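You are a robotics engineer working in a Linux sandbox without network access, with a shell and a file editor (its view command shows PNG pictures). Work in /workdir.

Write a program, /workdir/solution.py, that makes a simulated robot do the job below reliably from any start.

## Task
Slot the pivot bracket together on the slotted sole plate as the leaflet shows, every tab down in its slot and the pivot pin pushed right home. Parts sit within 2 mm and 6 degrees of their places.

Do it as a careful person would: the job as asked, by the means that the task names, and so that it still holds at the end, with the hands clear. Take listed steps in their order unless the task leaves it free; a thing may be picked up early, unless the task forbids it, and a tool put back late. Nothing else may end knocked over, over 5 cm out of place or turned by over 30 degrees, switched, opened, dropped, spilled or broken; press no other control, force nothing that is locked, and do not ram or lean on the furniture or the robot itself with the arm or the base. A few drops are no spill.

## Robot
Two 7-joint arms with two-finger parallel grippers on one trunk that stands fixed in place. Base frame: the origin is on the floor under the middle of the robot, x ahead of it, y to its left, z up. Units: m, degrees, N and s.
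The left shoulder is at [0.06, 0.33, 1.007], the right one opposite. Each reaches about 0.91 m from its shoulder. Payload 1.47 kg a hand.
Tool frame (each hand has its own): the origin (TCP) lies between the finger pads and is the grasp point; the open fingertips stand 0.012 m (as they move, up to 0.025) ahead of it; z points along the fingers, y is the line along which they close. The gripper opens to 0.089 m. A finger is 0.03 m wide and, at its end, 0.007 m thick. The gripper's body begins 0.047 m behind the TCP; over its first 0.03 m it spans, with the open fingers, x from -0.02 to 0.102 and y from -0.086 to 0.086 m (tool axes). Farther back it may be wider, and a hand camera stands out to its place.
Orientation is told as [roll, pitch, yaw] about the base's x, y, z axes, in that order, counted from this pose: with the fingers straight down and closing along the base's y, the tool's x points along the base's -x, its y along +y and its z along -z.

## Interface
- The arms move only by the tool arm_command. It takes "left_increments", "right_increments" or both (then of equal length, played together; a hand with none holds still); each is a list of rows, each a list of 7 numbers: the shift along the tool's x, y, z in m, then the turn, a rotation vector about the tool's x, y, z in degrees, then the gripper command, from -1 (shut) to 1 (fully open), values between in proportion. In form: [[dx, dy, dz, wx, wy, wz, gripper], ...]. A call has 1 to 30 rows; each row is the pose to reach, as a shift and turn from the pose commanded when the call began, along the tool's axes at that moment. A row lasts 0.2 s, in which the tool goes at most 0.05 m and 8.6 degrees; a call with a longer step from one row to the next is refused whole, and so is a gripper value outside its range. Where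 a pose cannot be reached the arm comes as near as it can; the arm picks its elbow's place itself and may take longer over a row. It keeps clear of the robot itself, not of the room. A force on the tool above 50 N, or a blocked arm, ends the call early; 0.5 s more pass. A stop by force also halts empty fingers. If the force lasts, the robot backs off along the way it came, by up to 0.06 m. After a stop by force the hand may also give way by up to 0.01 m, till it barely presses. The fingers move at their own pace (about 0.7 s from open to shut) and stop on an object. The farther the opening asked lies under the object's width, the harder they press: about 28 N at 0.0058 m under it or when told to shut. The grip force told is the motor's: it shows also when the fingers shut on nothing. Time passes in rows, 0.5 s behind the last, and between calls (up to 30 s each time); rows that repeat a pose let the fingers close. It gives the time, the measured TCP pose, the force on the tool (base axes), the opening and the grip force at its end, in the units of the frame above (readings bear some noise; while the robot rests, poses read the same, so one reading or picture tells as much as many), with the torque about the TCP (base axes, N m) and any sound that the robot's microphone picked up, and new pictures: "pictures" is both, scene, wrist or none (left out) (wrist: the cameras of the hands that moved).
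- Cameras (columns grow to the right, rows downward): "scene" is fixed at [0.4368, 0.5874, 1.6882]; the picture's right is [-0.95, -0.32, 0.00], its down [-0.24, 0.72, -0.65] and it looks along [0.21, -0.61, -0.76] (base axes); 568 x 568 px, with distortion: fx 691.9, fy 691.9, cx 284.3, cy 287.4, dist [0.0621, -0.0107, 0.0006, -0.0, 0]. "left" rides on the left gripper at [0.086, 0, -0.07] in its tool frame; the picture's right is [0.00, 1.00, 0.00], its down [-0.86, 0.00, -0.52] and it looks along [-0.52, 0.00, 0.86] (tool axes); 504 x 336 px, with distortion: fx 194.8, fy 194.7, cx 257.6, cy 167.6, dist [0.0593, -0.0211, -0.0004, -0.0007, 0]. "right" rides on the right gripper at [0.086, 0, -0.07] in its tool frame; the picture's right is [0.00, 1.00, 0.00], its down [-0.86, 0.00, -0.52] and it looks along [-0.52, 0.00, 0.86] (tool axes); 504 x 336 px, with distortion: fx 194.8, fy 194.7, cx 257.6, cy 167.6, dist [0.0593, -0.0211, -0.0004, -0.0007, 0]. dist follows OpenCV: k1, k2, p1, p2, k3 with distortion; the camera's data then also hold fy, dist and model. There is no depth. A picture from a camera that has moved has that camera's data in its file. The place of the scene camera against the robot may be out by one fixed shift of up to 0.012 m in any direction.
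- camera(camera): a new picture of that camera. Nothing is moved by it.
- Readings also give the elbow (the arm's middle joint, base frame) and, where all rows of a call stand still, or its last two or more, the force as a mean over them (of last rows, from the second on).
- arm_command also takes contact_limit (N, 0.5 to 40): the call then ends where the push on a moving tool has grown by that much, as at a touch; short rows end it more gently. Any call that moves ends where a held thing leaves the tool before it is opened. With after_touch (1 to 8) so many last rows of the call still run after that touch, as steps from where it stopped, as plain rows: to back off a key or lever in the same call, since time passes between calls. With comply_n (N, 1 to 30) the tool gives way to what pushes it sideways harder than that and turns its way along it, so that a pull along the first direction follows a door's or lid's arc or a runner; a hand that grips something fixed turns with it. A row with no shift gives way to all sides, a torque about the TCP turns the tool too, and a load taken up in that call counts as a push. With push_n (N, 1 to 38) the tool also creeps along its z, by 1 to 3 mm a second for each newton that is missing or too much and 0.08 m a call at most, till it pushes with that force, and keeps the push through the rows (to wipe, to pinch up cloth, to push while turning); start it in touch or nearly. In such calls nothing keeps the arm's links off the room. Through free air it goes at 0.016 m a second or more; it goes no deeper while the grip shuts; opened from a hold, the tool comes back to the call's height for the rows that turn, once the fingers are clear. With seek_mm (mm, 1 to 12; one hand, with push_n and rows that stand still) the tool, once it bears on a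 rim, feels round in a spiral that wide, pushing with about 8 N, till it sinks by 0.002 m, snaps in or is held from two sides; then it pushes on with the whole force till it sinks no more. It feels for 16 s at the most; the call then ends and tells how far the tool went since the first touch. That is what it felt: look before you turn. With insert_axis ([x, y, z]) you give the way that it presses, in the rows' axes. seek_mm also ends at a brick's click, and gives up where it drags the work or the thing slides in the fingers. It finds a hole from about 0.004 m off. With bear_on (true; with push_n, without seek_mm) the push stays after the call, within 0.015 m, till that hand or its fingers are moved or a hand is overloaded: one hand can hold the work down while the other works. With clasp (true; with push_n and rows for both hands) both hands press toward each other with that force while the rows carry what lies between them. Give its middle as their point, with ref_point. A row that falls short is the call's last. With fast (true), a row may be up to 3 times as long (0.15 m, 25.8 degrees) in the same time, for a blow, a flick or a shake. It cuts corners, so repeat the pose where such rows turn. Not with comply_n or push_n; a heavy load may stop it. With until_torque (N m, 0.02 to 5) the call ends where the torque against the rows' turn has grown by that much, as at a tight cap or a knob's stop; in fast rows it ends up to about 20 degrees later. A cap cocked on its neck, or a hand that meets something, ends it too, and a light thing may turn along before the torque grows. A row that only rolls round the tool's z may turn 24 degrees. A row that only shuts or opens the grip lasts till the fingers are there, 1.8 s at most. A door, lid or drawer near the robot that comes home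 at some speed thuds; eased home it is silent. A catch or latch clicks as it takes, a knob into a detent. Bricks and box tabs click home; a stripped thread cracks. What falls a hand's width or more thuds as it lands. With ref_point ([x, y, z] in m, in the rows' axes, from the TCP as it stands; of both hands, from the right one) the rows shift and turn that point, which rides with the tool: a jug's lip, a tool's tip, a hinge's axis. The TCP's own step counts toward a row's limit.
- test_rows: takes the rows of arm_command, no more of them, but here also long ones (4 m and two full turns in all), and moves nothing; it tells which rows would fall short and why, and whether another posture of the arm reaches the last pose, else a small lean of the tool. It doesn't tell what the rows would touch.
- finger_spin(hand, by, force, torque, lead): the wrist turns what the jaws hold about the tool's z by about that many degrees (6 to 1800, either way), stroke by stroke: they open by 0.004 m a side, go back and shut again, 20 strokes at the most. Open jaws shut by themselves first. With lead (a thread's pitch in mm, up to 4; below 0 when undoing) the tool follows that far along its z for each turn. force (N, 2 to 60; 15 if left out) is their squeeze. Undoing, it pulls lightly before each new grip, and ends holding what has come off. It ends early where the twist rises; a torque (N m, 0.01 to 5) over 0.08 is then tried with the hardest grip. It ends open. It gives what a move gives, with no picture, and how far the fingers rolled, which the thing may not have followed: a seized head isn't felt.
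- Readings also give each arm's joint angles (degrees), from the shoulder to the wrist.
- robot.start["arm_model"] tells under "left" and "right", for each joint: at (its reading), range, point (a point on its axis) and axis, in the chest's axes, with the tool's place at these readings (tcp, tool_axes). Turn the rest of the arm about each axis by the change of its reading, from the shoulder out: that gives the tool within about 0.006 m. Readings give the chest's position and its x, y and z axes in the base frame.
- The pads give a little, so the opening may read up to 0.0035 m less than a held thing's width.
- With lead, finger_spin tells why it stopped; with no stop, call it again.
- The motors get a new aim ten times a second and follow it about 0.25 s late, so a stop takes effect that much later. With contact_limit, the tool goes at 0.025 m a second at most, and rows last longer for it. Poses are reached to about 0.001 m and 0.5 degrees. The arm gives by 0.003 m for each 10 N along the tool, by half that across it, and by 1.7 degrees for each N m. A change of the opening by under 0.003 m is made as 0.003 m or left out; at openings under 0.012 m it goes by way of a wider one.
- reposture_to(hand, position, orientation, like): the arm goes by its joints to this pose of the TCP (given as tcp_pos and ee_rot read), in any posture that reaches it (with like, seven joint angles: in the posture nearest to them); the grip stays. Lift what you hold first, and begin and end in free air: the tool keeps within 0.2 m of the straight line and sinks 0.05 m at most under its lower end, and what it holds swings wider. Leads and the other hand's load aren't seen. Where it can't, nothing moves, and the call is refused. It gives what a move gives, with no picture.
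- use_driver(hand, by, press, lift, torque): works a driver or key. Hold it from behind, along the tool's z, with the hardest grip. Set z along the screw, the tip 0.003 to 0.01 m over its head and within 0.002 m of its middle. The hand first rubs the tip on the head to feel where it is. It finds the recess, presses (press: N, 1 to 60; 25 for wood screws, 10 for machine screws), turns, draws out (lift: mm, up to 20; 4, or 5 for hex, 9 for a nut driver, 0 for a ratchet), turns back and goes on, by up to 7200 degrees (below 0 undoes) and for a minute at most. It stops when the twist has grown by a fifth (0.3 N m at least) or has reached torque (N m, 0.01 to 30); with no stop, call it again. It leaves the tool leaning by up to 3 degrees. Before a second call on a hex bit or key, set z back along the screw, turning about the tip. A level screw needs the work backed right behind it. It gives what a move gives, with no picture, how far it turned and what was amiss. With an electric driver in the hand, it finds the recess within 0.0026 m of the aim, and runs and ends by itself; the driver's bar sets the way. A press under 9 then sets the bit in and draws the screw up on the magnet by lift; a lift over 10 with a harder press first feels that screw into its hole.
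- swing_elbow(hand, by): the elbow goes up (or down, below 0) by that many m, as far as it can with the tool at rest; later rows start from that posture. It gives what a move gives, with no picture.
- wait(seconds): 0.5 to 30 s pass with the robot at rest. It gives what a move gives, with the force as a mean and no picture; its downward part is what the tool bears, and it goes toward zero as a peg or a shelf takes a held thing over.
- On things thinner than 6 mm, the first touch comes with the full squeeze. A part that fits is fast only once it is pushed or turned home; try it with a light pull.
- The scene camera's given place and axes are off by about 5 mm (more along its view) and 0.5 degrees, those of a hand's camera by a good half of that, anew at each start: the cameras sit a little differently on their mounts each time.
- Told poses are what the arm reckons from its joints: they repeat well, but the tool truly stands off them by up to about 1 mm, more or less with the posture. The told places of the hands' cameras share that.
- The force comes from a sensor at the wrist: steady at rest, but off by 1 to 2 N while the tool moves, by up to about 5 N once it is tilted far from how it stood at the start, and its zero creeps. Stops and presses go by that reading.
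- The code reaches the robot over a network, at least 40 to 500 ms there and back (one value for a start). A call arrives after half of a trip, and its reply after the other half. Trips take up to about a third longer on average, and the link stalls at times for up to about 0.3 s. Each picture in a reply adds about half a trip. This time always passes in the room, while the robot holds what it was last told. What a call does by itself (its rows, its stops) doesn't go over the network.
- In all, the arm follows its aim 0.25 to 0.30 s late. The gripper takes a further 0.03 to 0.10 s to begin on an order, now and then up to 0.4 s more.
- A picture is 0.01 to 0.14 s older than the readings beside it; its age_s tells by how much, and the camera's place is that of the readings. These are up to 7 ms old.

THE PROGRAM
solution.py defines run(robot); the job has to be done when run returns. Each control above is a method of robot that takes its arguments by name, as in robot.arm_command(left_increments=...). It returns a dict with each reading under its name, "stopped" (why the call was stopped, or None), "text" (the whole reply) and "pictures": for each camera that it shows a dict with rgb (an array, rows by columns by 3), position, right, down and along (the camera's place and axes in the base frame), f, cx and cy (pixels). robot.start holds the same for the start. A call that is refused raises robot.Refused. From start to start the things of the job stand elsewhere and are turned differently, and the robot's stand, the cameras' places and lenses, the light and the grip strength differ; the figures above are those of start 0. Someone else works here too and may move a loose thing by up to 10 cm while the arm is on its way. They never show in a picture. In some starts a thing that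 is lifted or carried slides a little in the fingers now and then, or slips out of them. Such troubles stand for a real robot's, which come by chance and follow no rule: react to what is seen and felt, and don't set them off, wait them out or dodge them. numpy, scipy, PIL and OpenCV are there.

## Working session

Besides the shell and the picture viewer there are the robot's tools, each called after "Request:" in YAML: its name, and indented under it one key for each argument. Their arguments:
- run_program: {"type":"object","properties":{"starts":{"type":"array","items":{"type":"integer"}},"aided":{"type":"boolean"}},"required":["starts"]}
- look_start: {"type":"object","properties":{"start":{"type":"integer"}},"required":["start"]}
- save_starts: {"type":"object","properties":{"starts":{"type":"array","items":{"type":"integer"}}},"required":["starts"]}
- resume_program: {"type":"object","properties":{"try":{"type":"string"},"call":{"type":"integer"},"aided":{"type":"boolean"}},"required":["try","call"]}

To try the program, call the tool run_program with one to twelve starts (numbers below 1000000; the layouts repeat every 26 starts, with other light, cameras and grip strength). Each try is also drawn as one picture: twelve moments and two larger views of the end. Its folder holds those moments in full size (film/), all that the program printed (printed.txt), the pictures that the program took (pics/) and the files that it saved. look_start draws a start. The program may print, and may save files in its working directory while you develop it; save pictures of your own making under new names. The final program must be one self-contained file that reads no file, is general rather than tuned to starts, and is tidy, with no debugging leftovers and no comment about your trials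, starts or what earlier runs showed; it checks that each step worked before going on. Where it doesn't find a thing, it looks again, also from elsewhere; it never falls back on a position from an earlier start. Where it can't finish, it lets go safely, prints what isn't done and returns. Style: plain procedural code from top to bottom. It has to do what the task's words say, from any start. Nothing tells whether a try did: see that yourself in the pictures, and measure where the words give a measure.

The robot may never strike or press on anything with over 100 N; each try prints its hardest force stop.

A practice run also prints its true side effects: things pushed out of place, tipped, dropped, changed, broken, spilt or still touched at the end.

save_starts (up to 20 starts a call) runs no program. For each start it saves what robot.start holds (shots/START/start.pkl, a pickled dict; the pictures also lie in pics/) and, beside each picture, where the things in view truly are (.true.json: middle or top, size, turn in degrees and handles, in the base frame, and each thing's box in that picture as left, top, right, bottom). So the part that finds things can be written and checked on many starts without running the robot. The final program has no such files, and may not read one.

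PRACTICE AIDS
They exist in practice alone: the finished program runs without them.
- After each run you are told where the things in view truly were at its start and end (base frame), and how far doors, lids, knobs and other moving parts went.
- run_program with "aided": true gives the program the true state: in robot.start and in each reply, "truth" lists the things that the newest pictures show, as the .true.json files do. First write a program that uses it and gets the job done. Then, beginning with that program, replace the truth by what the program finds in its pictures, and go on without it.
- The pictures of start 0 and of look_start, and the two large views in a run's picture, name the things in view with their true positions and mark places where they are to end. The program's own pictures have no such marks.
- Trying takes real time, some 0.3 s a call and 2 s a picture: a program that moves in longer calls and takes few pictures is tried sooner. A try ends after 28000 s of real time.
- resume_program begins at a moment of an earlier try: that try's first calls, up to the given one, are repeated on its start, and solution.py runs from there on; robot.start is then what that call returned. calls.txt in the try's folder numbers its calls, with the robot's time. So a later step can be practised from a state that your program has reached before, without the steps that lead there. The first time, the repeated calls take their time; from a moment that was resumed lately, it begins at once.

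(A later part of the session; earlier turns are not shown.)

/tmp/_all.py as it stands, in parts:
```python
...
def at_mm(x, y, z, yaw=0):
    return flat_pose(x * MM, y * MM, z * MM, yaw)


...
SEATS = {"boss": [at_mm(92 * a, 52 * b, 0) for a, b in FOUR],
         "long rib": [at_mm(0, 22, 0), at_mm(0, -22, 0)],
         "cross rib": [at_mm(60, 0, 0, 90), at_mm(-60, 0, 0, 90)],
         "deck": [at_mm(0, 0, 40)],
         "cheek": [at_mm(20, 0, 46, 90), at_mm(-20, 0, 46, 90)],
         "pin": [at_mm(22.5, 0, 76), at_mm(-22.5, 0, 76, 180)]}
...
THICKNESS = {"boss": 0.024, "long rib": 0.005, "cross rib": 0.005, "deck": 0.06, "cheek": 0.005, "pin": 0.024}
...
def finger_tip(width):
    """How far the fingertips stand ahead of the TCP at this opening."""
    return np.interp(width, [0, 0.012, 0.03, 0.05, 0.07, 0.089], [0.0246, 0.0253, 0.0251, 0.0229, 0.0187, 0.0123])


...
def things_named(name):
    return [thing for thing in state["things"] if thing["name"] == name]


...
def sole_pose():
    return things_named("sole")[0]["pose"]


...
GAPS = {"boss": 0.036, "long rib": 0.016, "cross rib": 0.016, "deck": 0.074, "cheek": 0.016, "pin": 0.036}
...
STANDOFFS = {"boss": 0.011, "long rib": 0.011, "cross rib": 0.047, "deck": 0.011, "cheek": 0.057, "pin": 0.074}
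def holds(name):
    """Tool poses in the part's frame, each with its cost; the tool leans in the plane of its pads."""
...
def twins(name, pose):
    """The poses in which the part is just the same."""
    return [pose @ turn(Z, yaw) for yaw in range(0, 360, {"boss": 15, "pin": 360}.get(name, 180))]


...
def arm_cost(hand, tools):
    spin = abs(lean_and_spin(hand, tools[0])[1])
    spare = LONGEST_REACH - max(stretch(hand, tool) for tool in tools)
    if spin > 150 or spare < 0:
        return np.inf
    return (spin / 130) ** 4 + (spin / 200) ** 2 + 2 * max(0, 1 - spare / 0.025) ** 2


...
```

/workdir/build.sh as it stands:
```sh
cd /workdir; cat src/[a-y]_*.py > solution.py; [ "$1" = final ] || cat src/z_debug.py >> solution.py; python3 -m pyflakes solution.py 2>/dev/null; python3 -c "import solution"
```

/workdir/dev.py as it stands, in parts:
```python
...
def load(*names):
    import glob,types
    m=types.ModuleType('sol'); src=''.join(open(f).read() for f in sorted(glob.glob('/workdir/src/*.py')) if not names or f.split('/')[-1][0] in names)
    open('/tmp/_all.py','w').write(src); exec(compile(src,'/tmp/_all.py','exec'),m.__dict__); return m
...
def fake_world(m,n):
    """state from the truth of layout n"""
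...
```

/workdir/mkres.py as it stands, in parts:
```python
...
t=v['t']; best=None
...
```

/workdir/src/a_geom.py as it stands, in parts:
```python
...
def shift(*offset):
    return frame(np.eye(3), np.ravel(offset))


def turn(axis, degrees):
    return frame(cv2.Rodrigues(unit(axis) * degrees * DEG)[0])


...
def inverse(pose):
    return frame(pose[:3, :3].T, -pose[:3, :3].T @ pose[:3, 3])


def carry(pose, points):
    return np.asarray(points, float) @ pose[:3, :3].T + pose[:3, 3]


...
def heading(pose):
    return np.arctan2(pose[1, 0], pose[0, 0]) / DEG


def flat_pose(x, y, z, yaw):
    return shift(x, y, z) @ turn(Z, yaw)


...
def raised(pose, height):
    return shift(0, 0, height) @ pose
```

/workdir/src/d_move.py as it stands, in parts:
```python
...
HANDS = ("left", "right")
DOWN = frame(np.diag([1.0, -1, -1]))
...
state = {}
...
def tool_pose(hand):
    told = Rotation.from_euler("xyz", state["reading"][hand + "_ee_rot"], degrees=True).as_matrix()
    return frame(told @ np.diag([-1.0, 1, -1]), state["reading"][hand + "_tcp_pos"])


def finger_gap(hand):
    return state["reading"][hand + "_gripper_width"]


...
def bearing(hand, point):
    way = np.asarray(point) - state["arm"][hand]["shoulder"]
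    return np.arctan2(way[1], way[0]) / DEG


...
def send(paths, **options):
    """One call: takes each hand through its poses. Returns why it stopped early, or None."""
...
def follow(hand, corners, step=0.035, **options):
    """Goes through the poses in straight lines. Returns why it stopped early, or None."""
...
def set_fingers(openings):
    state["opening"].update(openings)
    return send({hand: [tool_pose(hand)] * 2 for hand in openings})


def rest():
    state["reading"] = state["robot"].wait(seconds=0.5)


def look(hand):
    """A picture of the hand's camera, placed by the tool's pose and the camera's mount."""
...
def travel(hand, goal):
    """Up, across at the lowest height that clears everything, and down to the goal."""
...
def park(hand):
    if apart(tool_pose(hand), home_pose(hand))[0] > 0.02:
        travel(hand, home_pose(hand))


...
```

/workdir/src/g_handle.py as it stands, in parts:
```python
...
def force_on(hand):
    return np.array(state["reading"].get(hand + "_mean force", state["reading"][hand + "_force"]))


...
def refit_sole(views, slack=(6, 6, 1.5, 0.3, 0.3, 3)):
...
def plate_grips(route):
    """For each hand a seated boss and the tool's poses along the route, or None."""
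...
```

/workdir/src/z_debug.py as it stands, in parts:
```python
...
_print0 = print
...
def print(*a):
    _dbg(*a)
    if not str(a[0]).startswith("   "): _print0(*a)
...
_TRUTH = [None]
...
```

View /workdir/v/m.png

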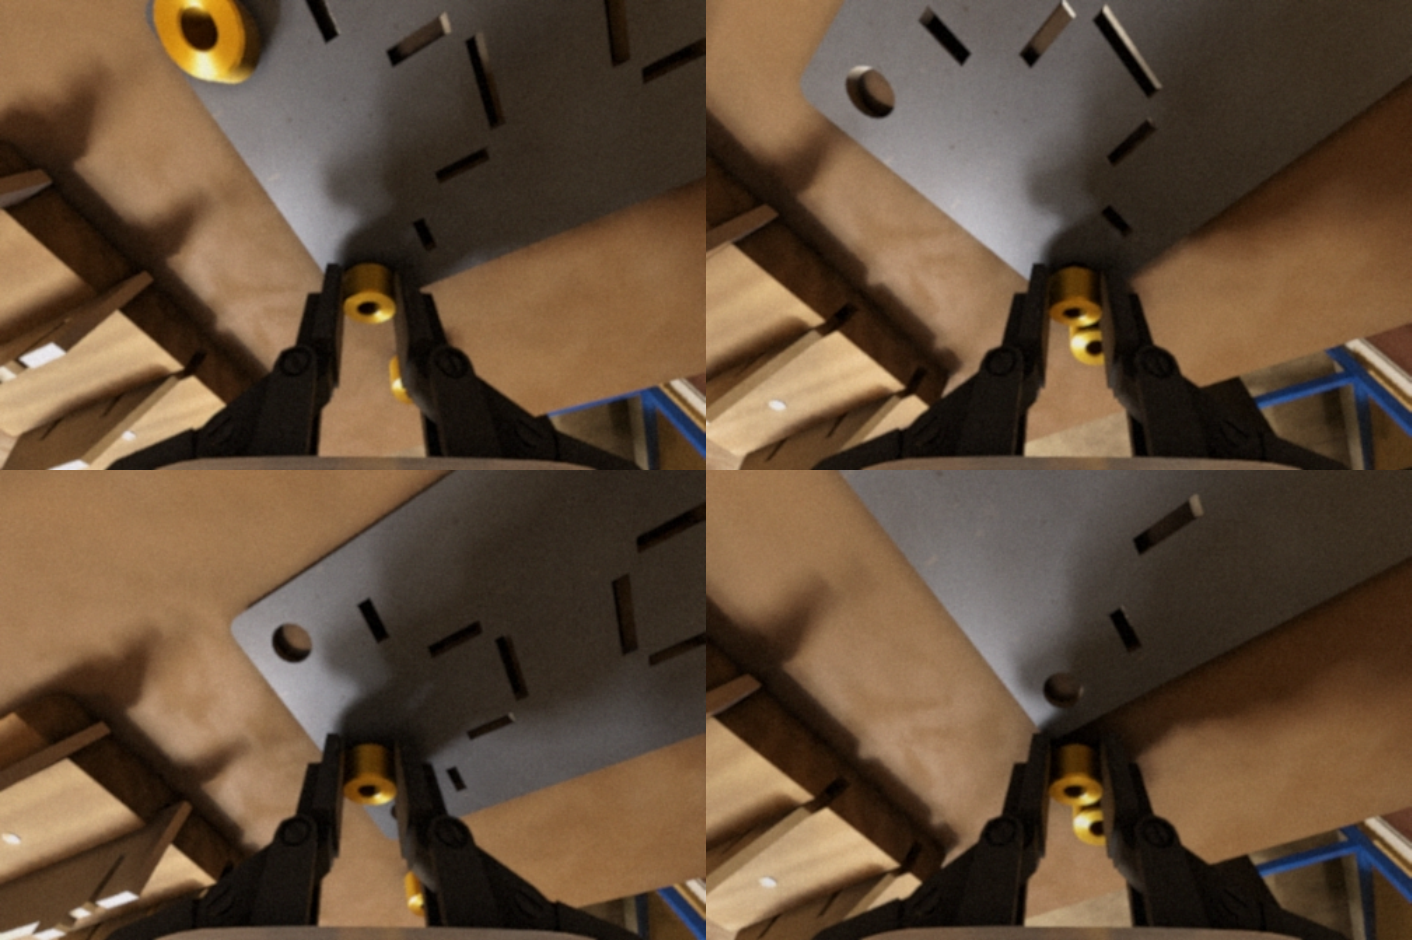

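```bash
cd /workdir && sed -n '/== long rib/,$p' runs/009_start0/log.txt | grep -E "^==|part fit|held fit|>>|stopped" | cut -c1-260 | awk '!/contact_limit/' | head -50; cat > e1.py <<'EOF'
def run2():
    hand="left"
    def tr():
        look(hand); print("   ",[ (t["centre"],t["yaw"],t["tilt"]) for t in _TRUTH[0] if "sole" in t["name"]][:1]); _print0([ (t["centre"],t["yaw"],t["tilt"]) for t in _TRUTH[0] if "sole" in t["name"]])
    s=sole_pose()
    for tilt,push in ((25,8),(25,16),(15,25)):
        p=carry(s,[0.0,0.04,0]) + [0.0,0,0]
        state["opening"][hand]=0.0
        g=flat_pose(*p,bearing(hand,p))@DOWN@turn(Y,tilt)@shift(0.015,0,-0.0246)
        travel(hand,raised(g,0.012)); rest(); F0=force_on(hand); follow(hand,[raised(g,-0.003)],contact_limit=3)
        print("touch",np.round((tool_pose(hand)[:3,3]-g[:3,3])*1e3,1),force_on(hand)-F0)
        follow(hand,[raised(tool_pose(hand),-(push-(force_on(hand)-F0)[2])*0.0003)])
        print("pressed",np.round((tool_pose(hand)[:3,3]-g[:3,3])*1e3,1),force_on(hand)-F0)
        for k in range(3):
            follow(hand,[shift(-0.006,0,0)@tool_pose(hand)],step=0.002)
            print(k,np.round((tool_pose(hand)[:3,3]-g[:3,3])*1e3,1),force_on(hand)-F0)
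        follow(hand,[raised(tool_pose(hand),0.04)]); tr()
        f=refit_sole([look(hand)],(20,20,1,0,0,8)); 
EOF
python3 mkres.py 009_start0 27 e1.py
```

```text
== long rib left [0.71  0.195 0.75 ] tilt 0
   part fit long rib 0.68 297 [-1.13  0.45  0.26  0.   -0.    0.12]
   held fit long rib 0.74 147 [ 0.01  0.03  0.45 -0.38 -0.53  0.08]
== long rib left [0.76  0.195 0.75 ] tilt 15
   part fit long rib 0.74 300 [-0.83  0.11  0.52 -0.   -0.    0.04]
   held fit long rib 0.7 172 [ 1.11 -0.1   0.68 -0.34 -0.63  0.15]
== cross rib left [0.61  0.195 0.75 ] tilt 0
   part fit cross rib 0.83 173 [-0.95  0.29  0.3  -0.   -0.    0.48]
   held fit cross rib 0.71 81 [ 0.33  0.5   0.52 -0.25  0.52  0.02]
         >> stopped in row 4 (left hand) the force on the tool changed by as much as was asked; the commanded pose now lies on the row's line, as far along as the tool got
       357.7 l n1 [0.59  0.047 0.826] e[ -0.9  -1.2 -23.5] a2.2 F[0.2, -0.2, -1.0] T[0.07, 0.01, 0.05] w4.8 q7 13 el0.17 s0.529 {'push_n': 8, 'seek_mm': 2} stopped in row 1 (left hand): it sank and bears again, or is held from two sides; the commanded pose is 
         >> the left tool went since the first touch [-0.0009, -0.0012, -0.0232]
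         >> stopped in row 1 (left hand) it sank and bears again, or is held from two sides; the commanded pose is now the measured one
         >> stopped in row 4 (left hand) the force on the tool changed by as much as was asked; the commanded pose now lies on the row's line, as far along as the tool got
         >> the left tool went since the first touch [0.0022, 0.0005, -0.0022]
== cross rib left [0.66  0.195 0.75 ] tilt 0
   part fit cross rib 0.72 156 [ 0.44  0.7   0.01  0.   -0.    0.11]
   held fit cross rib 0.64 83 [ 1.2   0.38  0.22 -0.42 -0.55 -0.78]
         >> stopped in row 10 (left hand) the force on the tool changed by as much as was asked; the commanded pose now lies on the row's line, as far along as the tool got
         >> the left tool went since the first touch [0.0013, 0.0011, -0.0007]
== deck right [ 0.67  -0.29   0.762] tilt 0
   part fit deck 0.79 352 [ 1.2  -0.1   0.73  0.   -0.   -0.07]
   held fit deck 0.71 307 [-0.6  -0.   -0.31 -0.11 -0.28  0.12]
         >> stopped in row 3 (right hand) the force on the tool changed by as much as was asked; the commanded pose now lies on the row's line, as far along as the tool got
         >> the right tool went since the first touch [0.0019, 0.0011, -0.0001]
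         >> stopped in row 2 (right hand) the force on the tool changed by as much as was asked; the commanded pose now lies on the row's line, as far along as the tool got
         >> the right tool went since the first touch [0.001, 0.0001, 0.0]
         >> stopped in row 2 (right hand) the force on the tool changed by as much as was asked; the commanded pose now lies on the row's line, as far along as the tool got
         >> the right tool went since the first touch [0.002, 0.0003, -0.0001]
         >> stopped in row 2 (right hand) the force on the tool changed by as much as was asked; the commanded pose now lies on the row's line, as far along as the tool got
         >> the right tool went since the first touch [0.0019, 0.0003, -0.0001]
== cheek right [ 0.766 -0.333  0.795] tilt 0
   part fit cheek 0.8 174 [ 0.35 -0.67 -0.18  0.   -0.   -0.65]
   held fit cheek 0.88 68 [-0.92 -0.35 -1.11 -0.1  -0.19  0.25]
         >> stopped in row 2 (right hand) the force on the tool changed by as much as was asked; the commanded pose now lies on the row's line, as far along as the tool got
         >> the right tool went since the first touch [-0.0007, 0.0012, 0.0]
         >> stopped in row 3 (right hand) the force on the tool changed by as much as was asked; the commanded pose now lies on the row's line, as far along as the tool got
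         >> the right tool went since the first touch [-0.001, 0.0017, 0.0]
         >> stopped in row 3 (right hand) the force on the tool changed by as much as was asked; the commanded pose now lies on the row's line, as far along as the tool got
         >> the right tool went since the first touch [-0.0013, 0.0022, 0.0]
         >> stopped in row 2 (right hand) the force on the tool changed by as much as was asked; the commanded pose now lies on the row's line, as far along as the tool got
         >> the right tool went since the first touch [0.002, 0.0019, -0.0005]
== cheek right [ 0.765 -0.247  0.795] tilt 10
   part fit cheek 0.82 178 [ 0.68  0.09  0.08  0.   -0.    0.52]
   held fit cheek 0.99 63 [-0.5  -0.18 -0.75 -0.11 -0.17  0.08]
         >> stopped in row 11 (right hand) the force on the tool changed by as much as was asked; the commanded pose now lies on the row's line, as far along as the tool got
         >> the right tool went since the first touch [-0.0004, 0.0002, -0.0005]
         >> stopped in row 2 (right hand) the force on the tool changed by as much as was asked; the commanded pose now lies on the row's line, as far along as the tool got
         >> the right tool went since the first touch [-0.0007, 0.0, -0.0005]
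         >> stopped in row 2 (right hand) the force on the tool changed by as much as was asked; the commanded pose now lies on the row's line, as far along as the tool got
110 234.6 s camera
```

Request:
resume_program:
  try: "009_start0"
  call: 109
  aided: true

```text
start 0: the program ran to its end; ended at 274 s after 30 calls; force stops 0; side effects: none; picture: runs/012_start0/film.png
truly, at the start (base frame, m): slotted sole plate middle [0.733, -0.075, 0.743], turned -100.0 degrees; long rib middle [0.71, 0.195, 0.771], turned -90.0 degrees; sloped cross rib middle [0.61, 0.195, 0.769], turned -90.0 degrees; round-topped cheek plate middle [0.765, -0.247, 0.799], turned -90.0 degrees; long rib middle [0.76, 0.195, 0.771], turned -90.0 degrees; sloped cross rib middle [0.66, 0.195, 0.769], turned -90.0 degrees; round-topped cheek plate middle [0.765, -0.333, 0.799], turned -90.0 degrees; narrow deck plate middle [0.67, -0.29, 0.765], turned -90.0 degrees; threaded weld boss middle [0.586, 0.064, 0.75], turned 154.0 degrees; threaded weld boss middle [0.612, -0.049, 0.75], turned 84.0 degrees; threaded weld boss middle [0.555, -0.119, 0.75], turned -117.0 degrees; threaded weld boss middle [0.557, -0.165, 0.75], turned 4.0 degrees; pivot pin middle [0.584, -0.29, 0.764], turned 0.0 degrees; blue stop pin middle [0.587, 0.516, 0.768], turned -90.0 degrees; blue stop pin middle [0.587, 0.46, 0.768], turned -90.0 degrees; orange star knob middle [0.57, 0.585, 0.754], turned 0.0 degrees
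truly, at the end (base frame, m): slotted sole plate middle [0.733, -0.075, 0.743], turned -100.0 degrees; long rib middle [0.71, 0.195, 0.771], turned -90.0 degrees; sloped cross rib middle [0.61, 0.195, 0.769], turned -90.0 degrees; round-topped cheek plate middle [0.765, -0.247, 0.799], turned -90.0 degrees; long rib middle [0.76, 0.195, 0.771], turned -90.0 degrees; sloped cross rib middle [0.66, 0.195, 0.769], turned -90.0 degrees; round-topped cheek plate middle [0.765, -0.333, 0.799], turned -90.0 degrees; narrow deck plate middle [0.67, -0.29, 0.765], turned -90.0 degrees; threaded weld boss middle [0.596, 0.035, 0.75], turned 159.0 degrees; threaded weld boss middle [0.769, -0.174, 0.751], turned 28.0 degrees; threaded weld boss middle [0.698, 0.025, 0.751], turned -127.0 degrees; threaded weld boss middle [0.8, 0.008, 0.751], turned 23.0 degrees; pivot pin middle [0.584, -0.29, 0.764], turned 0.0 degrees; bracket leaflet middle [0.956, 0.001, 0.873], turned -94.0 degrees
touch [ 0.6  0.5 -0.4] [-0.06 -0.58  1.03]
pressed [ 0.6  0.5 -0.4] [-1.16  0.32  2.73]
0 [-5.3  0.5 -0.3] [1.94 0.32 3.23]
1 [-11.    0.6   0. ] [1.54 0.42 3.43]
2 [-16.6   0.1  -0.1] [1.94 0.12 2.93]
[([0.733, -0.075, 0.743], -100.0, 0)]
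touch [ 0.4  0.  -0.2] [-0.19 -0.43  0.66]
pressed [ 0.5 -0.1 -0.1] [-2.39  1.37  6.26]
0 [-2.8  0.  -0.1] [1.71 0.57 4.76]
1 [-9.1  0.1 -0.2] [2.31 0.67 4.86]
2 [-14.6   0.3  -0.2] [2.21 0.37 4.96]
[([0.733, -0.075, 0.743], -100.0, 0)]
touch [ 0.5 -0.7 -0.3] [0.49 0.03 0.92]
pressed [ 0.4 -0.6 -0.3] [-2.41  3.03  8.02]
0 [-2.7 -0.2  0. ] [3.79 0.73 6.32]
1 [-8.6  0.5 -0.1] [3.19 0.63 5.62]
2 [-14.6  -0.2   0. ] [3.49 1.13 6.12]
[([0.733, -0.075, 0.743], -100.0, 0)]
```

```bash
cd /workdir && cat > e1.py <<'EOF'
def run2():
    b=[t for t in things_named("boss") if t["seat"] is not None]
    bad=min(b,key=lambda t:np.linalg.norm(t["pose"][:2,3]-[0.666,-0.158])); bad["seat"]=None; bad["pose"]=flat_pose(0.596,0.035,0.745,0)
    s=sole_pose()
    route=[flat_pose(s[0,3]-0.03*u,s[1,3]+0.0*u,s[2,3],heading(s)+18*u) for u in np.linspace(0,1,25)]
    tools=plate_grips(route)
    for hand in HANDS: park(hand)
    for hand in HANDS:
        state["opening"][hand] = GAPS["boss"]
        travel(hand, raised(tools[hand][0], 0.025))
        follow(hand, [raised(tools[hand][0],0.0005)], contact_limit=6)
    set_fingers({hand: 0 for hand in HANDS})
    off={h:shift(tool_pose(h)[:3, 3] - tools[h][0][:3, 3]) for h in HANDS}
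    send({h:[raised(tool_pose(h),-0.005)] for h in HANDS})
    print({h:(np.round(tools[h][0][:3,3],3),finger_gap(h),force_on(h)) for h in HANDS})
    cur=0
    for step in (1,1,1,1,2,2,2,2,3,3,3,3,4,4,4,4):
        ks=list(range(step,25,step)) if cur==0 else list(range(24-step,-1,-step))
        send({h:[tool_pose(h)@inverse(tools[h][cur])@tools[h][k] for k in ks] for h in HANDS}); cur=ks[-1]
        look("left"); print(step,{h[0]:force_on(h).tolist() for h in HANDS},[ (t["centre"],t["yaw"]if "sole" in t["name"] else t["tilt"]) for t in _TRUTH[0] if "sole" in t["name"] or "boss" in t["name"] and t["centre"][0]>0.6])
    set_fingers({hand: GAPS["boss"] for hand in HANDS})
    send({hand: [raised(tool_pose(hand), up) for up in (0.015, 0.04, 0.07)] for hand in HANDS})
EOF
python3 mkres.py 009_start0 27 e1.py
```

```text
110 234.6 s camera
```

Request:
resume_program:
  try: "009_start0"
  call: 109
  aided: true

```text
start 0: the program ran to its end; ended at 318 s after 41 calls; force stops 2, the hardest at 50 N; side effects: none; picture: runs/013_start0/film.png
truly, at the start (base frame, m): slotted sole plate middle [0.733, -0.075, 0.743], turned -100.0 degrees; long rib middle [0.71, 0.195, 0.771], turned -90.0 degrees; sloped cross rib middle [0.61, 0.195, 0.769], turned -90.0 degrees; round-topped cheek plate middle [0.765, -0.247, 0.799], turned -90.0 degrees; long rib middle [0.76, 0.195, 0.771], turned -90.0 degrees; sloped cross rib middle [0.66, 0.195, 0.769], turned -90.0 degrees; round-topped cheek plate middle [0.765, -0.333, 0.799], turned -90.0 degrees; narrow deck plate middle [0.67, -0.29, 0.765], turned -90.0 degrees; threaded weld boss middle [0.586, 0.064, 0.75], turned 154.0 degrees; threaded weld boss middle [0.612, -0.049, 0.75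], turned 84.0 degrees; threaded weld boss middle [0.555, -0.119, 0.75], turned -117.0 degrees; threaded weld boss middle [0.557, -0.165, 0.75], turned 4.0 degrees; pivot pin middle [0.584, -0.29, 0.764], turned 0.0 degrees; blue stop pin middle [0.587, 0.516, 0.768], turned -90.0 degrees; blue stop pin middle [0.587, 0.46, 0.768], turned -90.0 degrees; orange star knob middle [0.57, 0.585, 0.754], turned 0.0 degrees
truly, at the end (base frame, m): slotted sole plate middle [0.717, -0.056, 0.743], turned -92.0 degrees; long rib middle [0.71, 0.195, 0.771], turned -90.0 degrees; sloped cross rib middle [0.61, 0.195, 0.769], turned -90.0 degrees; long rib middle [0.76, 0.195, 0.771], turned -90.0 degrees; sloped cross rib middle [0.66, 0.195, 0.769], turned -90.0 degrees; round-topped cheek plate middle [0.765, -0.333, 0.799], turned -90.0 degrees; narrow deck plate middle [0.67, -0.29, 0.765], turned -90.0 degrees; threaded weld boss middle [0.589, 0.039, 0.75], turned 144.0 degrees; threaded weld boss middle [0.766, -0.151, 0.751], turned 39.0 degrees; threaded weld boss middle [0.642, 0.011, 0.75], turned -134.0 degrees; threaded weld boss middle [0.662, -0.147, 0.755], turned -124.0 degrees; bracket leaflet middle [0.956, 0.001, 0.873], turned -94.0 degrees
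{'left': (array([0.698, 0.026, 0.775]), 0.0236, array([-4.1,  0.9,  6.2])), 'right': (array([ 0.769, -0.175,  0.776]), 0.024, array([-4.6, -1.1,  7. ]))}
1 {'l': [2.9, 0.5, 2.8], 'r': [0.4, -3.3, 5.4]} [([0.706, -0.075, 0.743], -83.0), ([0.643, 0.01, 0.751], 0), ([0.747, 0.022, 0.751], 0)]
1 {'l': [-5.7, -0.4, 3.2], 'r': [-0.3, 0.0, 5.8]} [([0.732, -0.075, 0.743], -99.0), ([0.696, 0.024, 0.751], 0), ([0.798, 0.008, 0.751], 0)]
1 {'l': [3.5, 0.2, 1.2], 'r': [0.7, -1.4, 5.4]} [([0.705, -0.074, 0.743], -83.0), ([0.642, 0.011, 0.751], 1), ([0.746, 0.023, 0.751], 0)]
1 {'l': [-5.9, 0.2, 4.6], 'r': [0.0, 0.3, 5.4]} [([0.732, -0.075, 0.743], -99.0), ([0.696, 0.024, 0.751], 0), ([0.797, 0.007, 0.751], 0)]
2 {'l': [3.4, 0.2, 1.7], 'r': [0.8, -0.9, 5.7]} [([0.705, -0.074, 0.743], -83.0), ([0.642, 0.011, 0.751], 2), ([0.746, 0.023, 0.751], 0)]
2 {'l': [-5.5, -1.7, 5.3], 'r': [-1.9, -0.3, 6.2]} [([0.731, -0.075, 0.743], -99.0), ([0.694, 0.024, 0.752], 2), ([0.796, 0.008, 0.751], 0)]
2 {'l': [3.6, 0.9, 2.9], 'r': [0.4, -2.4, 6.3]} [([0.706, -0.075, 0.743], -84.0), ([0.644, 0.011, 0.753], 10)]
2 {'l': [-0.2, 0.0, 0.8], 'r': [1.6, -0.3, 3.0]} [([0.71, -0.076, 0.743], -86.0), ([0.651, 0.013, 0.752], 6)]
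3 {'l': [-0.2, -0.5, 0.0], 'r': [-0.1, -4.8, 3.6]} [([0.698, -0.073, 0.743], -78.0)]
3 {'l': [-5.3, 0.2, 1.5], 'r': [0.0, -2.8, 0.4]} [([0.722, -0.07, 0.743], -93.0), ([0.649, 0.012, 0.752], 5)]
3 {'l': [-0.1, -0.4, -0.4], 'r': [1.8, -5.2, 1.3]} [([0.718, -0.059, 0.743], -91.0)]
3 {'l': [0.1, -0.2, 0.6], 'r': [-1.0, -2.0, 0.2]} [([0.718, -0.063, 0.743], -92.0), ([0.642, 0.012, 0.752], 5)]
4 {'l': [-0.1, -0.2, 0.0], 'r': [0.4, -4.6, 0.9]} [([0.715, -0.052, 0.743], -90.0)]
4 {'l': [-2.0, -0.7, -0.2], 'r': [-1.6, 2.3, 0.1]} [([0.717, -0.057, 0.743], -92.0), ([0.642, 0.011, 0.752], 4)]
4 {'l': [-0.2, -0.4, -0.2], 'r': [2.0, -3.7, 0.5]} [([0.716, -0.052, 0.743], -90.0)]
4 {'l': [-1.5, -0.8, 0.8], 'r': [-1.2, 3.3, 0.4]} [([0.717, -0.056, 0.743], -92.0), ([0.642, 0.011, 0.752], 5)]
```

```bash
cd /workdir && grep -v "look\|^[0-9] {" runs/013_start0/log.txt | cut -c1-330 | sed -n '18,44p'
```

```text
       279.0 r n24 [ 0.768 -0.176  0.773] e[-0.3  1.1 -0.3] a0.1 F[0.0, 0.3, 5.4] T[-0.02, 0.02, -0.07] w23.2 q7 -34 el-0.33 s0.616  
       282.7 l n12 [0.637 0.009 0.773] e[ 5.2  2.9 -0.1] a1.1 F[3.4, 0.2, 1.7] T[0.1, -0.07, -0.01] w23.2 q7 -13 el0.16 s0.564  
       282.7 r n12 [ 0.767 -0.159  0.773] e[ 0.7 -1.1  0.2] a0.2 F[0.8, -0.9, 5.7] T[-0.01, 0.09, 0.03] w23.2 q7 -34 el-0.32 s0.619  
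       286.5 l n12 [0.701 0.028 0.773] e[-5.8 -3.7 -0.5] a0.9 F[-5.5, -1.7, 5.3] T[0.15, 0.16, -0.07] w23.2 q7 -11 el0.17 s0.609  
       286.5 r n12 [ 0.769 -0.176  0.773] e[-0.6  0.9  0.1] a0.3 F[-1.9, -0.3, 6.2] T[-0.07, 0.05, -0.08] w23.2 q7 -34 el-0.32 s0.617  
       290.1 l n12 [0.636 0.009 0.773] e[6.  3.6 0.1] a1.0 F[3.6, 0.9, 2.9] T[0.12, -0.14, 0.01] w23.2 q7 -13 el0.16 s0.563  
       290.1 r n12 [ 0.767 -0.159  0.773] e[ 0.4 -1.6  0. ] a0.4 F[0.4, -2.4, 6.3] T[0.03, 0.13, 0.04] w23.2 q7 -34 el-0.32 s0.620  
       292.2 l n12 [0.701 0.028 0.774] e[-50.6 -13.9  -1.6] a3.1 F[-0.2, 0.0, 0.8] T[0.12, -0.04, 0.0] w23.2 q7 -13 el0.16 s0.610  stopped in row 5 (left hand): the force on the tool passed its limit at 50 N (the readings are from after the stop); the commanded pose is now the mea
       292.2 r n12 [ 0.768 -0.176  0.773] e[-0.7 12.7 -0.1] a0.7 F[1.6, -0.3, 3.0] T[0.0, -0.01, -0.03] w23.2 q7 -34 el-0.32 s0.616  stopped in row 5 (left hand): the force on the tool passed its limit at 50 N (the readings are from after the stop); the commanded pose is now the mea
         >> stops so far 1, the hardest at 50 N
         >> stopped in row 5 (left hand) the force on the tool passed its limit at 50 N (the readings are from after the stop); the commanded pose is now the measured one
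       295.2 l n8 [0.591 0.001 0.773] e[-0.9 -0.3  0.1] a0.1 F[-0.2, -0.5, 0.0] T[0.08, -0.01, -0.01] w23.2 q7 -13 el0.16 s0.531  
       295.2 r n8 [ 0.767 -0.148  0.773] e[ 1.1 -4.5 -0.1] a0.6 F[-0.1, -4.8, 3.6] T[-0.12, 0.02, 0.01] w23.2 q7 -34 el-0.31 s0.621  
         >> stops so far 1, the hardest at 50 N
       298.1 l n8 [0.649 0.014 0.772] e[-1.8 -1.  -0.8] a0.6 F[-5.3, 0.2, 1.5] T[0.17, -0.02, 0.01] w23.2 q7 -12 el0.16 s0.575  
       298.1 r n8 [ 0.769 -0.168  0.773] e[-0.5  3.8 -0.1] a0.9 F[0.0, -2.8, 0.4] T[-0.02, -0.02, -0.01] w23.2 q7 -34 el-0.32 s0.619  
         >> stops so far 1, the hardest at 50 N
       301.0 l n8 [0.588 0.    0.772] e[ 2.2  0.3 -0.3] a0.6 F[-0.1, -0.4, -0.4] T[0.06, -0.01, -0.01] w23.2 q7 -14 el0.16 s0.530  
       301.0 r n8 [ 0.767 -0.148  0.773] e[ 1.6 -2.8  0.2] a0.5 F[1.8, -5.2, 1.3] T[-0.09, -0.12, -0.03] w23.2 q7 -34 el-0.31 s0.622  
         >> stops so far 1, the hardest at 50 N
       304.0 l n8 [0.65  0.014 0.771] e[-8.3 -0.9  0.1] a0.9 F[0.1, -0.2, 0.6] T[0.07, -0.05, 0.0] w23.2 q7 -13 el0.16 s0.575  stopped in row 8 (left hand): the force on the tool passed its limit at 50 N (the readings are from after the stop); the commanded pose is now the mea
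       304.0 r n8 [ 0.77  -0.167  0.773] e[-3.3 10.2 -0.2] a1.0 F[-1.0, -2.0, 0.2] T[-0.01, 0.0, -0.02] w23.2 q7 -34 el-0.32 s0.620  stopped in row 8 (left hand): the force on the tool passed its limit at 50 N (the readings are from after the stop); the commanded pose is now the mea
         >> stops so far 2, the hardest at 50 N
         >> stopped in row 8 (left hand) the force on the tool passed its limit at 50 N (the readings are from after the stop); the commanded pose is now the measured one
       306.5 l n6 [0.582 0.001 0.772] e[-0.7  0.   0.1] a0.3 F[-0.1, -0.2, 0.0] T[0.05, 0.0, 0.0] w23.2 q7 -13 el0.16 s0.524  
       306.5 r n6 [ 0.765 -0.141  0.773] e[ 1.6 -2.1  0.8] a0.3 F[0.4, -4.6, 0.9] T[-0.04, -0.04, -0.02] w23.2 q7 -34 el-0.31 s0.621  
         >> stops so far 2, the hardest at 50 N
```

```bash
cd /workdir && cat > t6.py <<'EOF'
from dev import *
m=load(*'abcdef')
def hold(name,t,dx):
    sin=np.sin(t*m.DEG); tan=np.tan(t*m.DEG)
    z={"long rib":14+15*sin,"cross rib":20+15*sin,"deck":-7,"cheek":14+15*sin,"pin":-8}[name]
    return m.at_mm(dx+(18.5 if name=='pin' else 0),0,z,180*(name=='pin'))@m.DOWN@m.turn(m.Y,t)@m.shift(0,0,-m.finger_tip(m.THICKNESS[name]))
def ok(h,name,poses,H,up):
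    return any(m.arm_cost(h,[p@H,m.raised(p,up)@H])<np.inf for p in poses)
for n in range(26):
    o=fake_world(m,n); s=m.sole_pose(); out=[]
    for name in ("long rib","cross rib","deck","cheek","pin"):
        for seat in (m.SEATS[name] if name!='pin' else [None]):
            poses=m.twins(name,s@seat) if seat is not None else [s@q for q in m.SEATS['pin']]
            up=0 if name=='pin' else m.STANDOFFS[name]
            a=b=None
            for t in sorted(range(-30,61,5),key=abs):
                H=hold(name,t,0)
                for h in m.HANDS:
                    if ok(h,name,poses,H,up):
                        if a is None: a='%s%d'%(h[0],t)
                        if b is None and any(ok(h,name,m.twins(name,p['pose']),H,0.02) for p in m.things_named(name)): b='%s%d'%(h[0],t)
            out.append('%s %4s/%-4s'%(name[:2],a,b))
    print('%2d %.3f %6.3f %4d'%(n,s[0,3],s[1,3],m.heading(s)%180),' '.join(out))
EOF
python3 t6.py
```

```text
 0 0.733 -0.075   80 lo r-10/None lo   r0/None cr   r0/r15  cr r-10/r-15 de  r-5/r-5  ch   r5/r5   ch r-10/r-10 pi   r0/r0  
 1 0.687 -0.093   93 lo   r0/l-10 lo   r0/l-25 cr   r0/l-5  cr   r0/r-5  de   r0/r0   ch   r0/r0   ch   r0/r0   pi   r0/r0  
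 2 0.702  0.016    7 lo  l-5/l-5  lo   l0/l0   cr   l0/l0   cr l-25/l-25 de   l0/r5   ch   l0/r-5  ch l-15/r-30 pi   l0/r0  
 3 0.717 -0.051   89 lo r-10/l40  lo   r0/l-15 cr   r0/r15  cr   l5/l5   de   r0/r0   ch   r5/r5   ch   r5/r5   pi   r0/r0  
 4 0.700 -0.120   68 lo   r0/r45  lo   r0/r45  cr  r-5/r-5  cr   r0/r-5  de   r0/r0   ch   r0/r0   ch   r0/r0   pi   r0/r0  
 5 0.687  0.018   83 lo  l-5/l-5  lo   l0/l0   cr   r0/l5   cr   l0/l0   de   l0/r-5  ch  r-5/r-5  ch   l0/r-10 pi   l0/r0  
 6 0.676 -0.064   88 lo   r0/l-20 lo   l0/l0   cr   r0/l-15 cr   l0/l0   de   r0/r0   ch   r0/r0   ch   r0/r0   pi   l0/r0  
 7 0.692  0.030   89 lo  l-5/l-5  lo   l0/l0   cr   r0/l5   cr   l0/l0   de   l0/r-5  ch   l5/r5   ch   l0/r-10 pi   l0/r0  
 8 0.745 -0.098  159 lo   r0/l25  lo r-10/l20  cr   r0/r-5  cr r-25/r-25 de  r-5/r-5  ch  r-5/r-5  ch r-15/r-15 pi   r0/r0  
 9 0.697 -0.056   67 lo   r0/None lo   r0/l-15 cr   r0/l10  cr r-10/l10  de   r0/r0   ch   r0/r0   ch  r-5/r-5  pi   r0/r0  
10 0.714 -0.141  109 lo   r0/r-30 lo   r0/l-25 cr   r0/r0   cr   r0/r0   de   r0/r0   ch   r0/r0   ch   r0/r0   pi   r0/r0  
11 0.728 -0.058  107 lo l-25/l-25 lo   r0/l-15 cr   r5/r15  cr  l-5/l-5  de l-20/None ch   r5/r5   ch   r5/r5   pi  l10/None
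12 0.706 -0.028   73 lo  r-5/None lo   r0/l-5  cr   r0/l10  cr   l5/l5   de   r0/r0   ch   r0/r0   ch r-10/r-10 pi   r0/r0  
13 0.700 -0.047   94 lo  r-5/l-20 lo   r0/l-5  cr   r0/r15  cr   l0/l0   de   r0/r0   ch   r0/r0   ch   r5/r5   pi   r0/r0  
14 0.741 -0.087   30 lo   r5/r45  lo   r5/l35  cr   r0/r-5  cr  l35/l35  de   r5/r5   ch   r0/r0   ch l-30/None pi   r0/r0  
15 0.686 -0.065   74 lo   r0/None lo   r0/l-5  cr   r0/r-15 cr  r-5/l5   de   r0/r0   ch   r0/r0   ch   r0/r0   pi   r0/r0  
16 0.712 -0.048   84 lo r-10/None lo   r0/l-10 cr   r0/r15  cr   l5/l5   de   r0/r0   ch   r0/r0   ch  r-5/r-5  pi   r0/r0  
17 0.713 -0.060   88 lo r-10/l40  lo   r0/l-15 cr   r0/r15  cr   l5/l5   de   r0/r0   ch   r0/r0   ch   r5/r5   pi   r0/r0  
18 0.700 -0.016   89 lo r-10/l-20 lo   l0/l0   cr   r0/l-15 cr   l0/l0   de   r0/r0   ch   r0/r0   ch   l5/r5   pi   l0/r0  
19 0.697 -0.044   99 lo   r0/l-5  lo  r-5/l-15 cr   l0/l0   cr   r0/r15  de   r0/r0   ch   r0/r0   ch   r0/r0   pi   r0/r0  
20 0.715 -0.028   96 lo l-25/l-25 lo   r0/l-5  cr   r0/r15  cr  l-5/l-5  de  r-5/r-5  ch   r5/r5   ch   r5/r5   pi   r0/r0  
21 0.654 -0.064   10 lo   l0/l0   lo   r0/l-5  cr   r0/l-15 cr   l0/l0   de   l0/r0   ch   r0/r0   ch   l0/r0   pi   l0/r0  
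22 0.738 -0.084   99 lo  l45/l45  lo   r0/l-25 cr   r0/r15  cr   r5/l-15 de r-10/r-10 ch   r5/r5   ch   r5/r5   pi   r5/r5  
23 0.715 -0.064  151 lo   r0/l15  lo  r-5/l15  cr   l0/l0   cr r-10/r-15 de   r0/r0   ch   r0/r0   ch  r-5/r-5  pi   r0/r0  
24 0.708 -0.039    3 lo  l-5/l-5  lo   r0/l-15 cr  l55/l55  cr   l0/l0   de   r0/r0   ch r-15/r-15 ch   r0/r0   pi   l0/r0  
25 0.730 -0.071   78 lo r-10/None lo   r0/None cr   r0/r15  cr r-15/r-15 de  r-5/r-5  ch  r-5/r-5  ch r-10/r-10 pi   r0/r0  
```

```bash
cd /workdir && cat > e1.py <<'EOF'
def run2():
    hand="left"
    b=[t for t in things_named("boss") if t["seat"] is not None]
    boss=min(b,key=lambda t:np.linalg.norm(t["pose"][:2,3]-[0.698,0.027]))
    p=boss["pose"][:3,3].copy()
    state["opening"][hand]=0.036
    g=flat_pose(*p,bearing(hand,p))@list(holds("boss"))[1][0]
    travel(hand,raised(g,0.025)); follow(hand,[g],contact_limit=6)
    z0=tool_pose(hand)[2,3]
    for k in range(20):
        set_fingers({hand:0})
        a=tool_pose(hand); d=np.array([-0.05,-0.01,0])*(1 if k%2==0 else -1)
        n=30 if k<12 else 20
        send({hand:[a]*2},push_n=6)
        a=tool_pose(hand)
        r=send({hand:[shift(d*(i+1)/n)@a for i in range(n)]},push_n=6)
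        f=force_on(hand); b=tool_pose(hand)
        look(hand); print(k,np.round((b[:3,3]-a[:3,3])*1e3,1),f,(r or '')[:60],[ (t["centre"],t["yaw"]if "sole" in t["name"] else t["tilt"]) for t in _TRUTH[0] if "sole" in t["name"] or "boss" in t["name"] and t["centre"][0]>0.6])
        send({hand:[shift(f*0.0009)@b]})
        set_fingers({hand:0.036})
        c=b.copy(); c[2,3]=z0; c[:3,:3]=g[:3,:3]
        follow(hand,[c])
    follow(hand,[raised(tool_pose(hand),0.04)])
EOF
python3 mkres.py 009_start0 27 e1.py
```

```text
110 234.6 s camera
```

Request:
resume_program:
  try: "009_start0"
  call: 109
  aided: true

```text
start 0: the program ran to its end; ended at 498 s after 143 calls; force stops 0; side effects: none; picture: runs/014_start0/film.png
truly, at the start (base frame, m): slotted sole plate middle [0.733, -0.075, 0.743], turned -100.0 degrees; long rib middle [0.71, 0.195, 0.771], turned -90.0 degrees; sloped cross rib middle [0.61, 0.195, 0.769], turned -90.0 degrees; round-topped cheek plate middle [0.765, -0.247, 0.799], turned -90.0 degrees; long rib middle [0.76, 0.195, 0.771], turned -90.0 degrees; sloped cross rib middle [0.66, 0.195, 0.769], turned -90.0 degrees; round-topped cheek plate middle [0.765, -0.333, 0.799], turned -90.0 degrees; narrow deck plate middle [0.67, -0.29, 0.765], turned -90.0 degrees; threaded weld boss middle [0.586, 0.064, 0.75], turned 154.0 degrees; threaded weld boss middle [0.612, -0.049, 0.75], turned 84.0 degrees; threaded weld boss middle [0.555, -0.119, 0.75], turned -117.0 degrees; threaded weld boss middle [0.557, -0.165, 0.75], turned 4.0 degrees; pivot pin middle [0.584, -0.29, 0.764], turned 0.0 degrees; blue stop pin middle [0.587, 0.516, 0.768], turned -90.0 degrees; blue stop pin middle [0.587, 0.46,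 0.768], turned -90.0 degrees; orange star knob middle [0.57, 0.585, 0.754], turned 0.0 degrees
truly, at the end (base frame, m): slotted sole plate middle [0.745, -0.09, 0.743], turned -104.0 degrees; long rib middle [0.71, 0.195, 0.771], turned -90.0 degrees; sloped cross rib middle [0.61, 0.195, 0.769], turned -90.0 degrees; round-topped cheek plate middle [0.765, -0.247, 0.799], turned -90.0 degrees; long rib middle [0.76, 0.195, 0.771], turned -90.0 degrees; sloped cross rib middle [0.66, 0.195, 0.769], turned -90.0 degrees; round-topped cheek plate middle [0.765, -0.333, 0.799], turned -90.0 degrees; narrow deck plate middle [0.67, -0.29, 0.765], turned -90.0 degrees; threaded weld boss middle [0.596, 0.035, 0.75], turned 159.0 degrees; threaded weld boss middle [0.717, 0.012, 0.751], turned -131.0 degrees; threaded weld boss middle [0.818, -0.014, 0.755], turned -1.0 degrees; pivot pin middle [0.584, -0.29, 0.764], turned 0.0 degrees; bracket leaflet middle [0.956, 0.001, 0.873], turned -94.0 degrees
0.015, 0.751], 0), ([0.758, 0.022, 0.751], 0)]
1 [47.9  7.7  0.2] [-6.5  0.   7.6]  [([0.736, -0.078, 0.743], -100.0), ([0.701, 0.022, 0.751], 0), ([0.803, 0.003, 0.751], 0)]
2 [-44.5  -9.   -2.4] [ 5.  -1.9  7.1]  [([0.714, -0.075, 0.743], -86.0), ([0.655, 0.013, 0.751], 0), ([0.76, 0.021, 0.751], 0)]
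3 [48.7  8.6 -2.3] [-6.5 -0.2  6.5]  [([0.737, -0.078, 0.743], -101.0), ([0.704, 0.022, 0.751], 0), ([0.805, 0.002, 0.751], 0)]
4 [-44.   -8.   -1.6] [3.9 0.  6.6]  [([0.716, -0.074, 0.743], -86.0), ([0.658, 0.015, 0.751], 0), ([0.762, 0.021, 0.751], 0)]
5 [48.5  9.1 -2.1] [-5.4 -1.   4.7]  [([0.738, -0.077, 0.743], -101.0), ([0.706, 0.024, 0.751], 0), ([0.807, 0.003, 0.751], 0)]
6 [-43.8  -8.2  -1.5] [ 3.3 -0.3  7.9]  [([0.718, -0.074, 0.743], -87.0), ([0.66, 0.015, 0.751], 0), ([0.765, 0.021, 0.751], 0)]
7 [48.9  8.4 -2.5] [-4.9 -0.7  3.3]  [([0.74, -0.077, 0.743], -102.0), ([0.708, 0.024, 0.751], 0), ([0.809, 0.003, 0.751], 0)]
8 [-43.5  -9.6  -1.9] [5.7 0.2 7.4]  [([0.72, -0.075, 0.743], -88.0), ([0.664, 0.014, 0.751], 0), ([0.769, 0.018, 0.751], 0)]
9 [51.4  7.3 -0.2] [ 0.8 -3.6  3.6]  [([0.745, -0.082, 0.743], -104.0), ([0.716, 0.02, 0.752], 3), ([0.817, -0.007, 0.755], 70)]
10 [-44.3  -9.7  -1.6] [4.7 0.2 6.4]  [([0.723, -0.084, 0.743], -92.0), ([0.674, 0.01, 0.751], 0), ([0.779, 0.005, 0.755], 66)]
11 [47.9  8.3 -1.2] [-5.4 -1.6  5.5]  [([0.744, -0.086, 0.743], -107.0), ([0.722, 0.018, 0.751], 0), ([0.821, -0.014, 0.755], 65)]
12 [-45.1  -8.2  -1.6] [ 4.3 -0.4  6.6]  [([0.724, -0.084, 0.743], -93.0), ([0.676, 0.01, 0.751], 0), ([0.781, 0.005, 0.755], 66)]
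13 [47.7  8.2 -2.3] [-4.7 -1.7  5.1]  [([0.745, -0.086, 0.743], -108.0), ([0.724, 0.018, 0.751], 0), ([0.822, -0.015, 0.755], 66)]
14 [-44.1  -8.7  -2.3] [3.9 1.5 7.3]  [([0.727, -0.085, 0.743], -93.0), ([0.68, 0.009, 0.751], 0), ([0.784, 0.003, 0.755], 66)]
15 [43.   7.6 -1.9] [-0.9 -3.3  0.5]  [([0.745, -0.086, 0.743], -107.0), ([0.722, 0.017, 0.752], 0), ([0.821, -0.014, 0.755], 65)]
16 [-45.2 -10.5  -2.7] [4.7 0.  6.4]  [([0.727, -0.088, 0.743], -92.0), ([0.678, 0.006, 0.751], 0), ([0.783, 0.002, 0.755], 66)]
17 [42.6  7.3 -1.1] [-5.2 -2.3  4.8]  [([0.745, -0.089, 0.743], -106.0), ([0.721, 0.014, 0.751], 0), ([0.821, -0.015, 0.755], 65)]
18 [-43.9  -9.5  -2.7] [ 4.5 -0.2  7.1]  [([0.727, -0.089, 0.743], -92.0), ([0.677, 0.004, 0.751], 0), ([0.782, 0.001, 0.755], 66)]
19 [42.3  7.5 -2.2] [-5.4 -1.7  5.4]  [([0.745, -0.09, 0.743], -104.0), ([0.718, 0.012, 0.751], 0), ([0.819, -0.015, 0.755], 65)]
```

```bash
cd /workdir && cat > e1.py <<'EOF'
def run2():
    hand="right"
    park("left")
    b=[t for t in things_named("boss") if t["seat"] is not None]
    boss=min(b,key=lambda t:np.linalg.norm(t["pose"][:2,3]-[0.666,-0.158])); p=boss["pose"][:3,3].copy(); state["things"]=[t for t in state["things"] if t is not boss]
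    state["opening"][hand]=0.0
    g=flat_pose(*p,bearing(hand,p))@DOWN@turn(Y,40)@shift(0.015,0,-0.0246)
    travel(hand,raised(g,0.012)); rest(); F0=force_on(hand); follow(hand,[raised(g,-0.008)],contact_limit=3)
    print("touch",np.round((tool_pose(hand)[:3,3]-g[:3,3])*1e3,1),force_on(hand)-F0)
    follow(hand,[raised(tool_pose(hand),-0.004)])
    print("pressed",np.round((tool_pose(hand)[:3,3]-g[:3,3])*1e3,1),force_on(hand)-F0)
    for k in range(20):
        d=np.array([-0.05,0.012,0])*(1 if k%2==0 else -1)
        n=30 if k<10 else 15
        a=tool_pose(hand)
        r=send({hand:[shift(d*(i+1)/n)@a for i in range(n)]})
        f=force_on(hand)-F0; b=tool_pose(hand)
        look(hand); print(k,np.round((b[:3,3]-g[:3,3])*1e3,1),np.round(f,1),(r or '')[:60],[ (t["centre"],t["yaw"]if "sole" in t["name"] else t["tilt"]) for t in _TRUTH[0] if "sole" in t["name"] or "boss" in t["name"] and t["centre"][0]>0.6])
    follow(hand,[raised(tool_pose(hand),0.04)])
EOF
python3 mkres.py 009_start0 27 e1.py
```

```text
110 234.6 s camera
```

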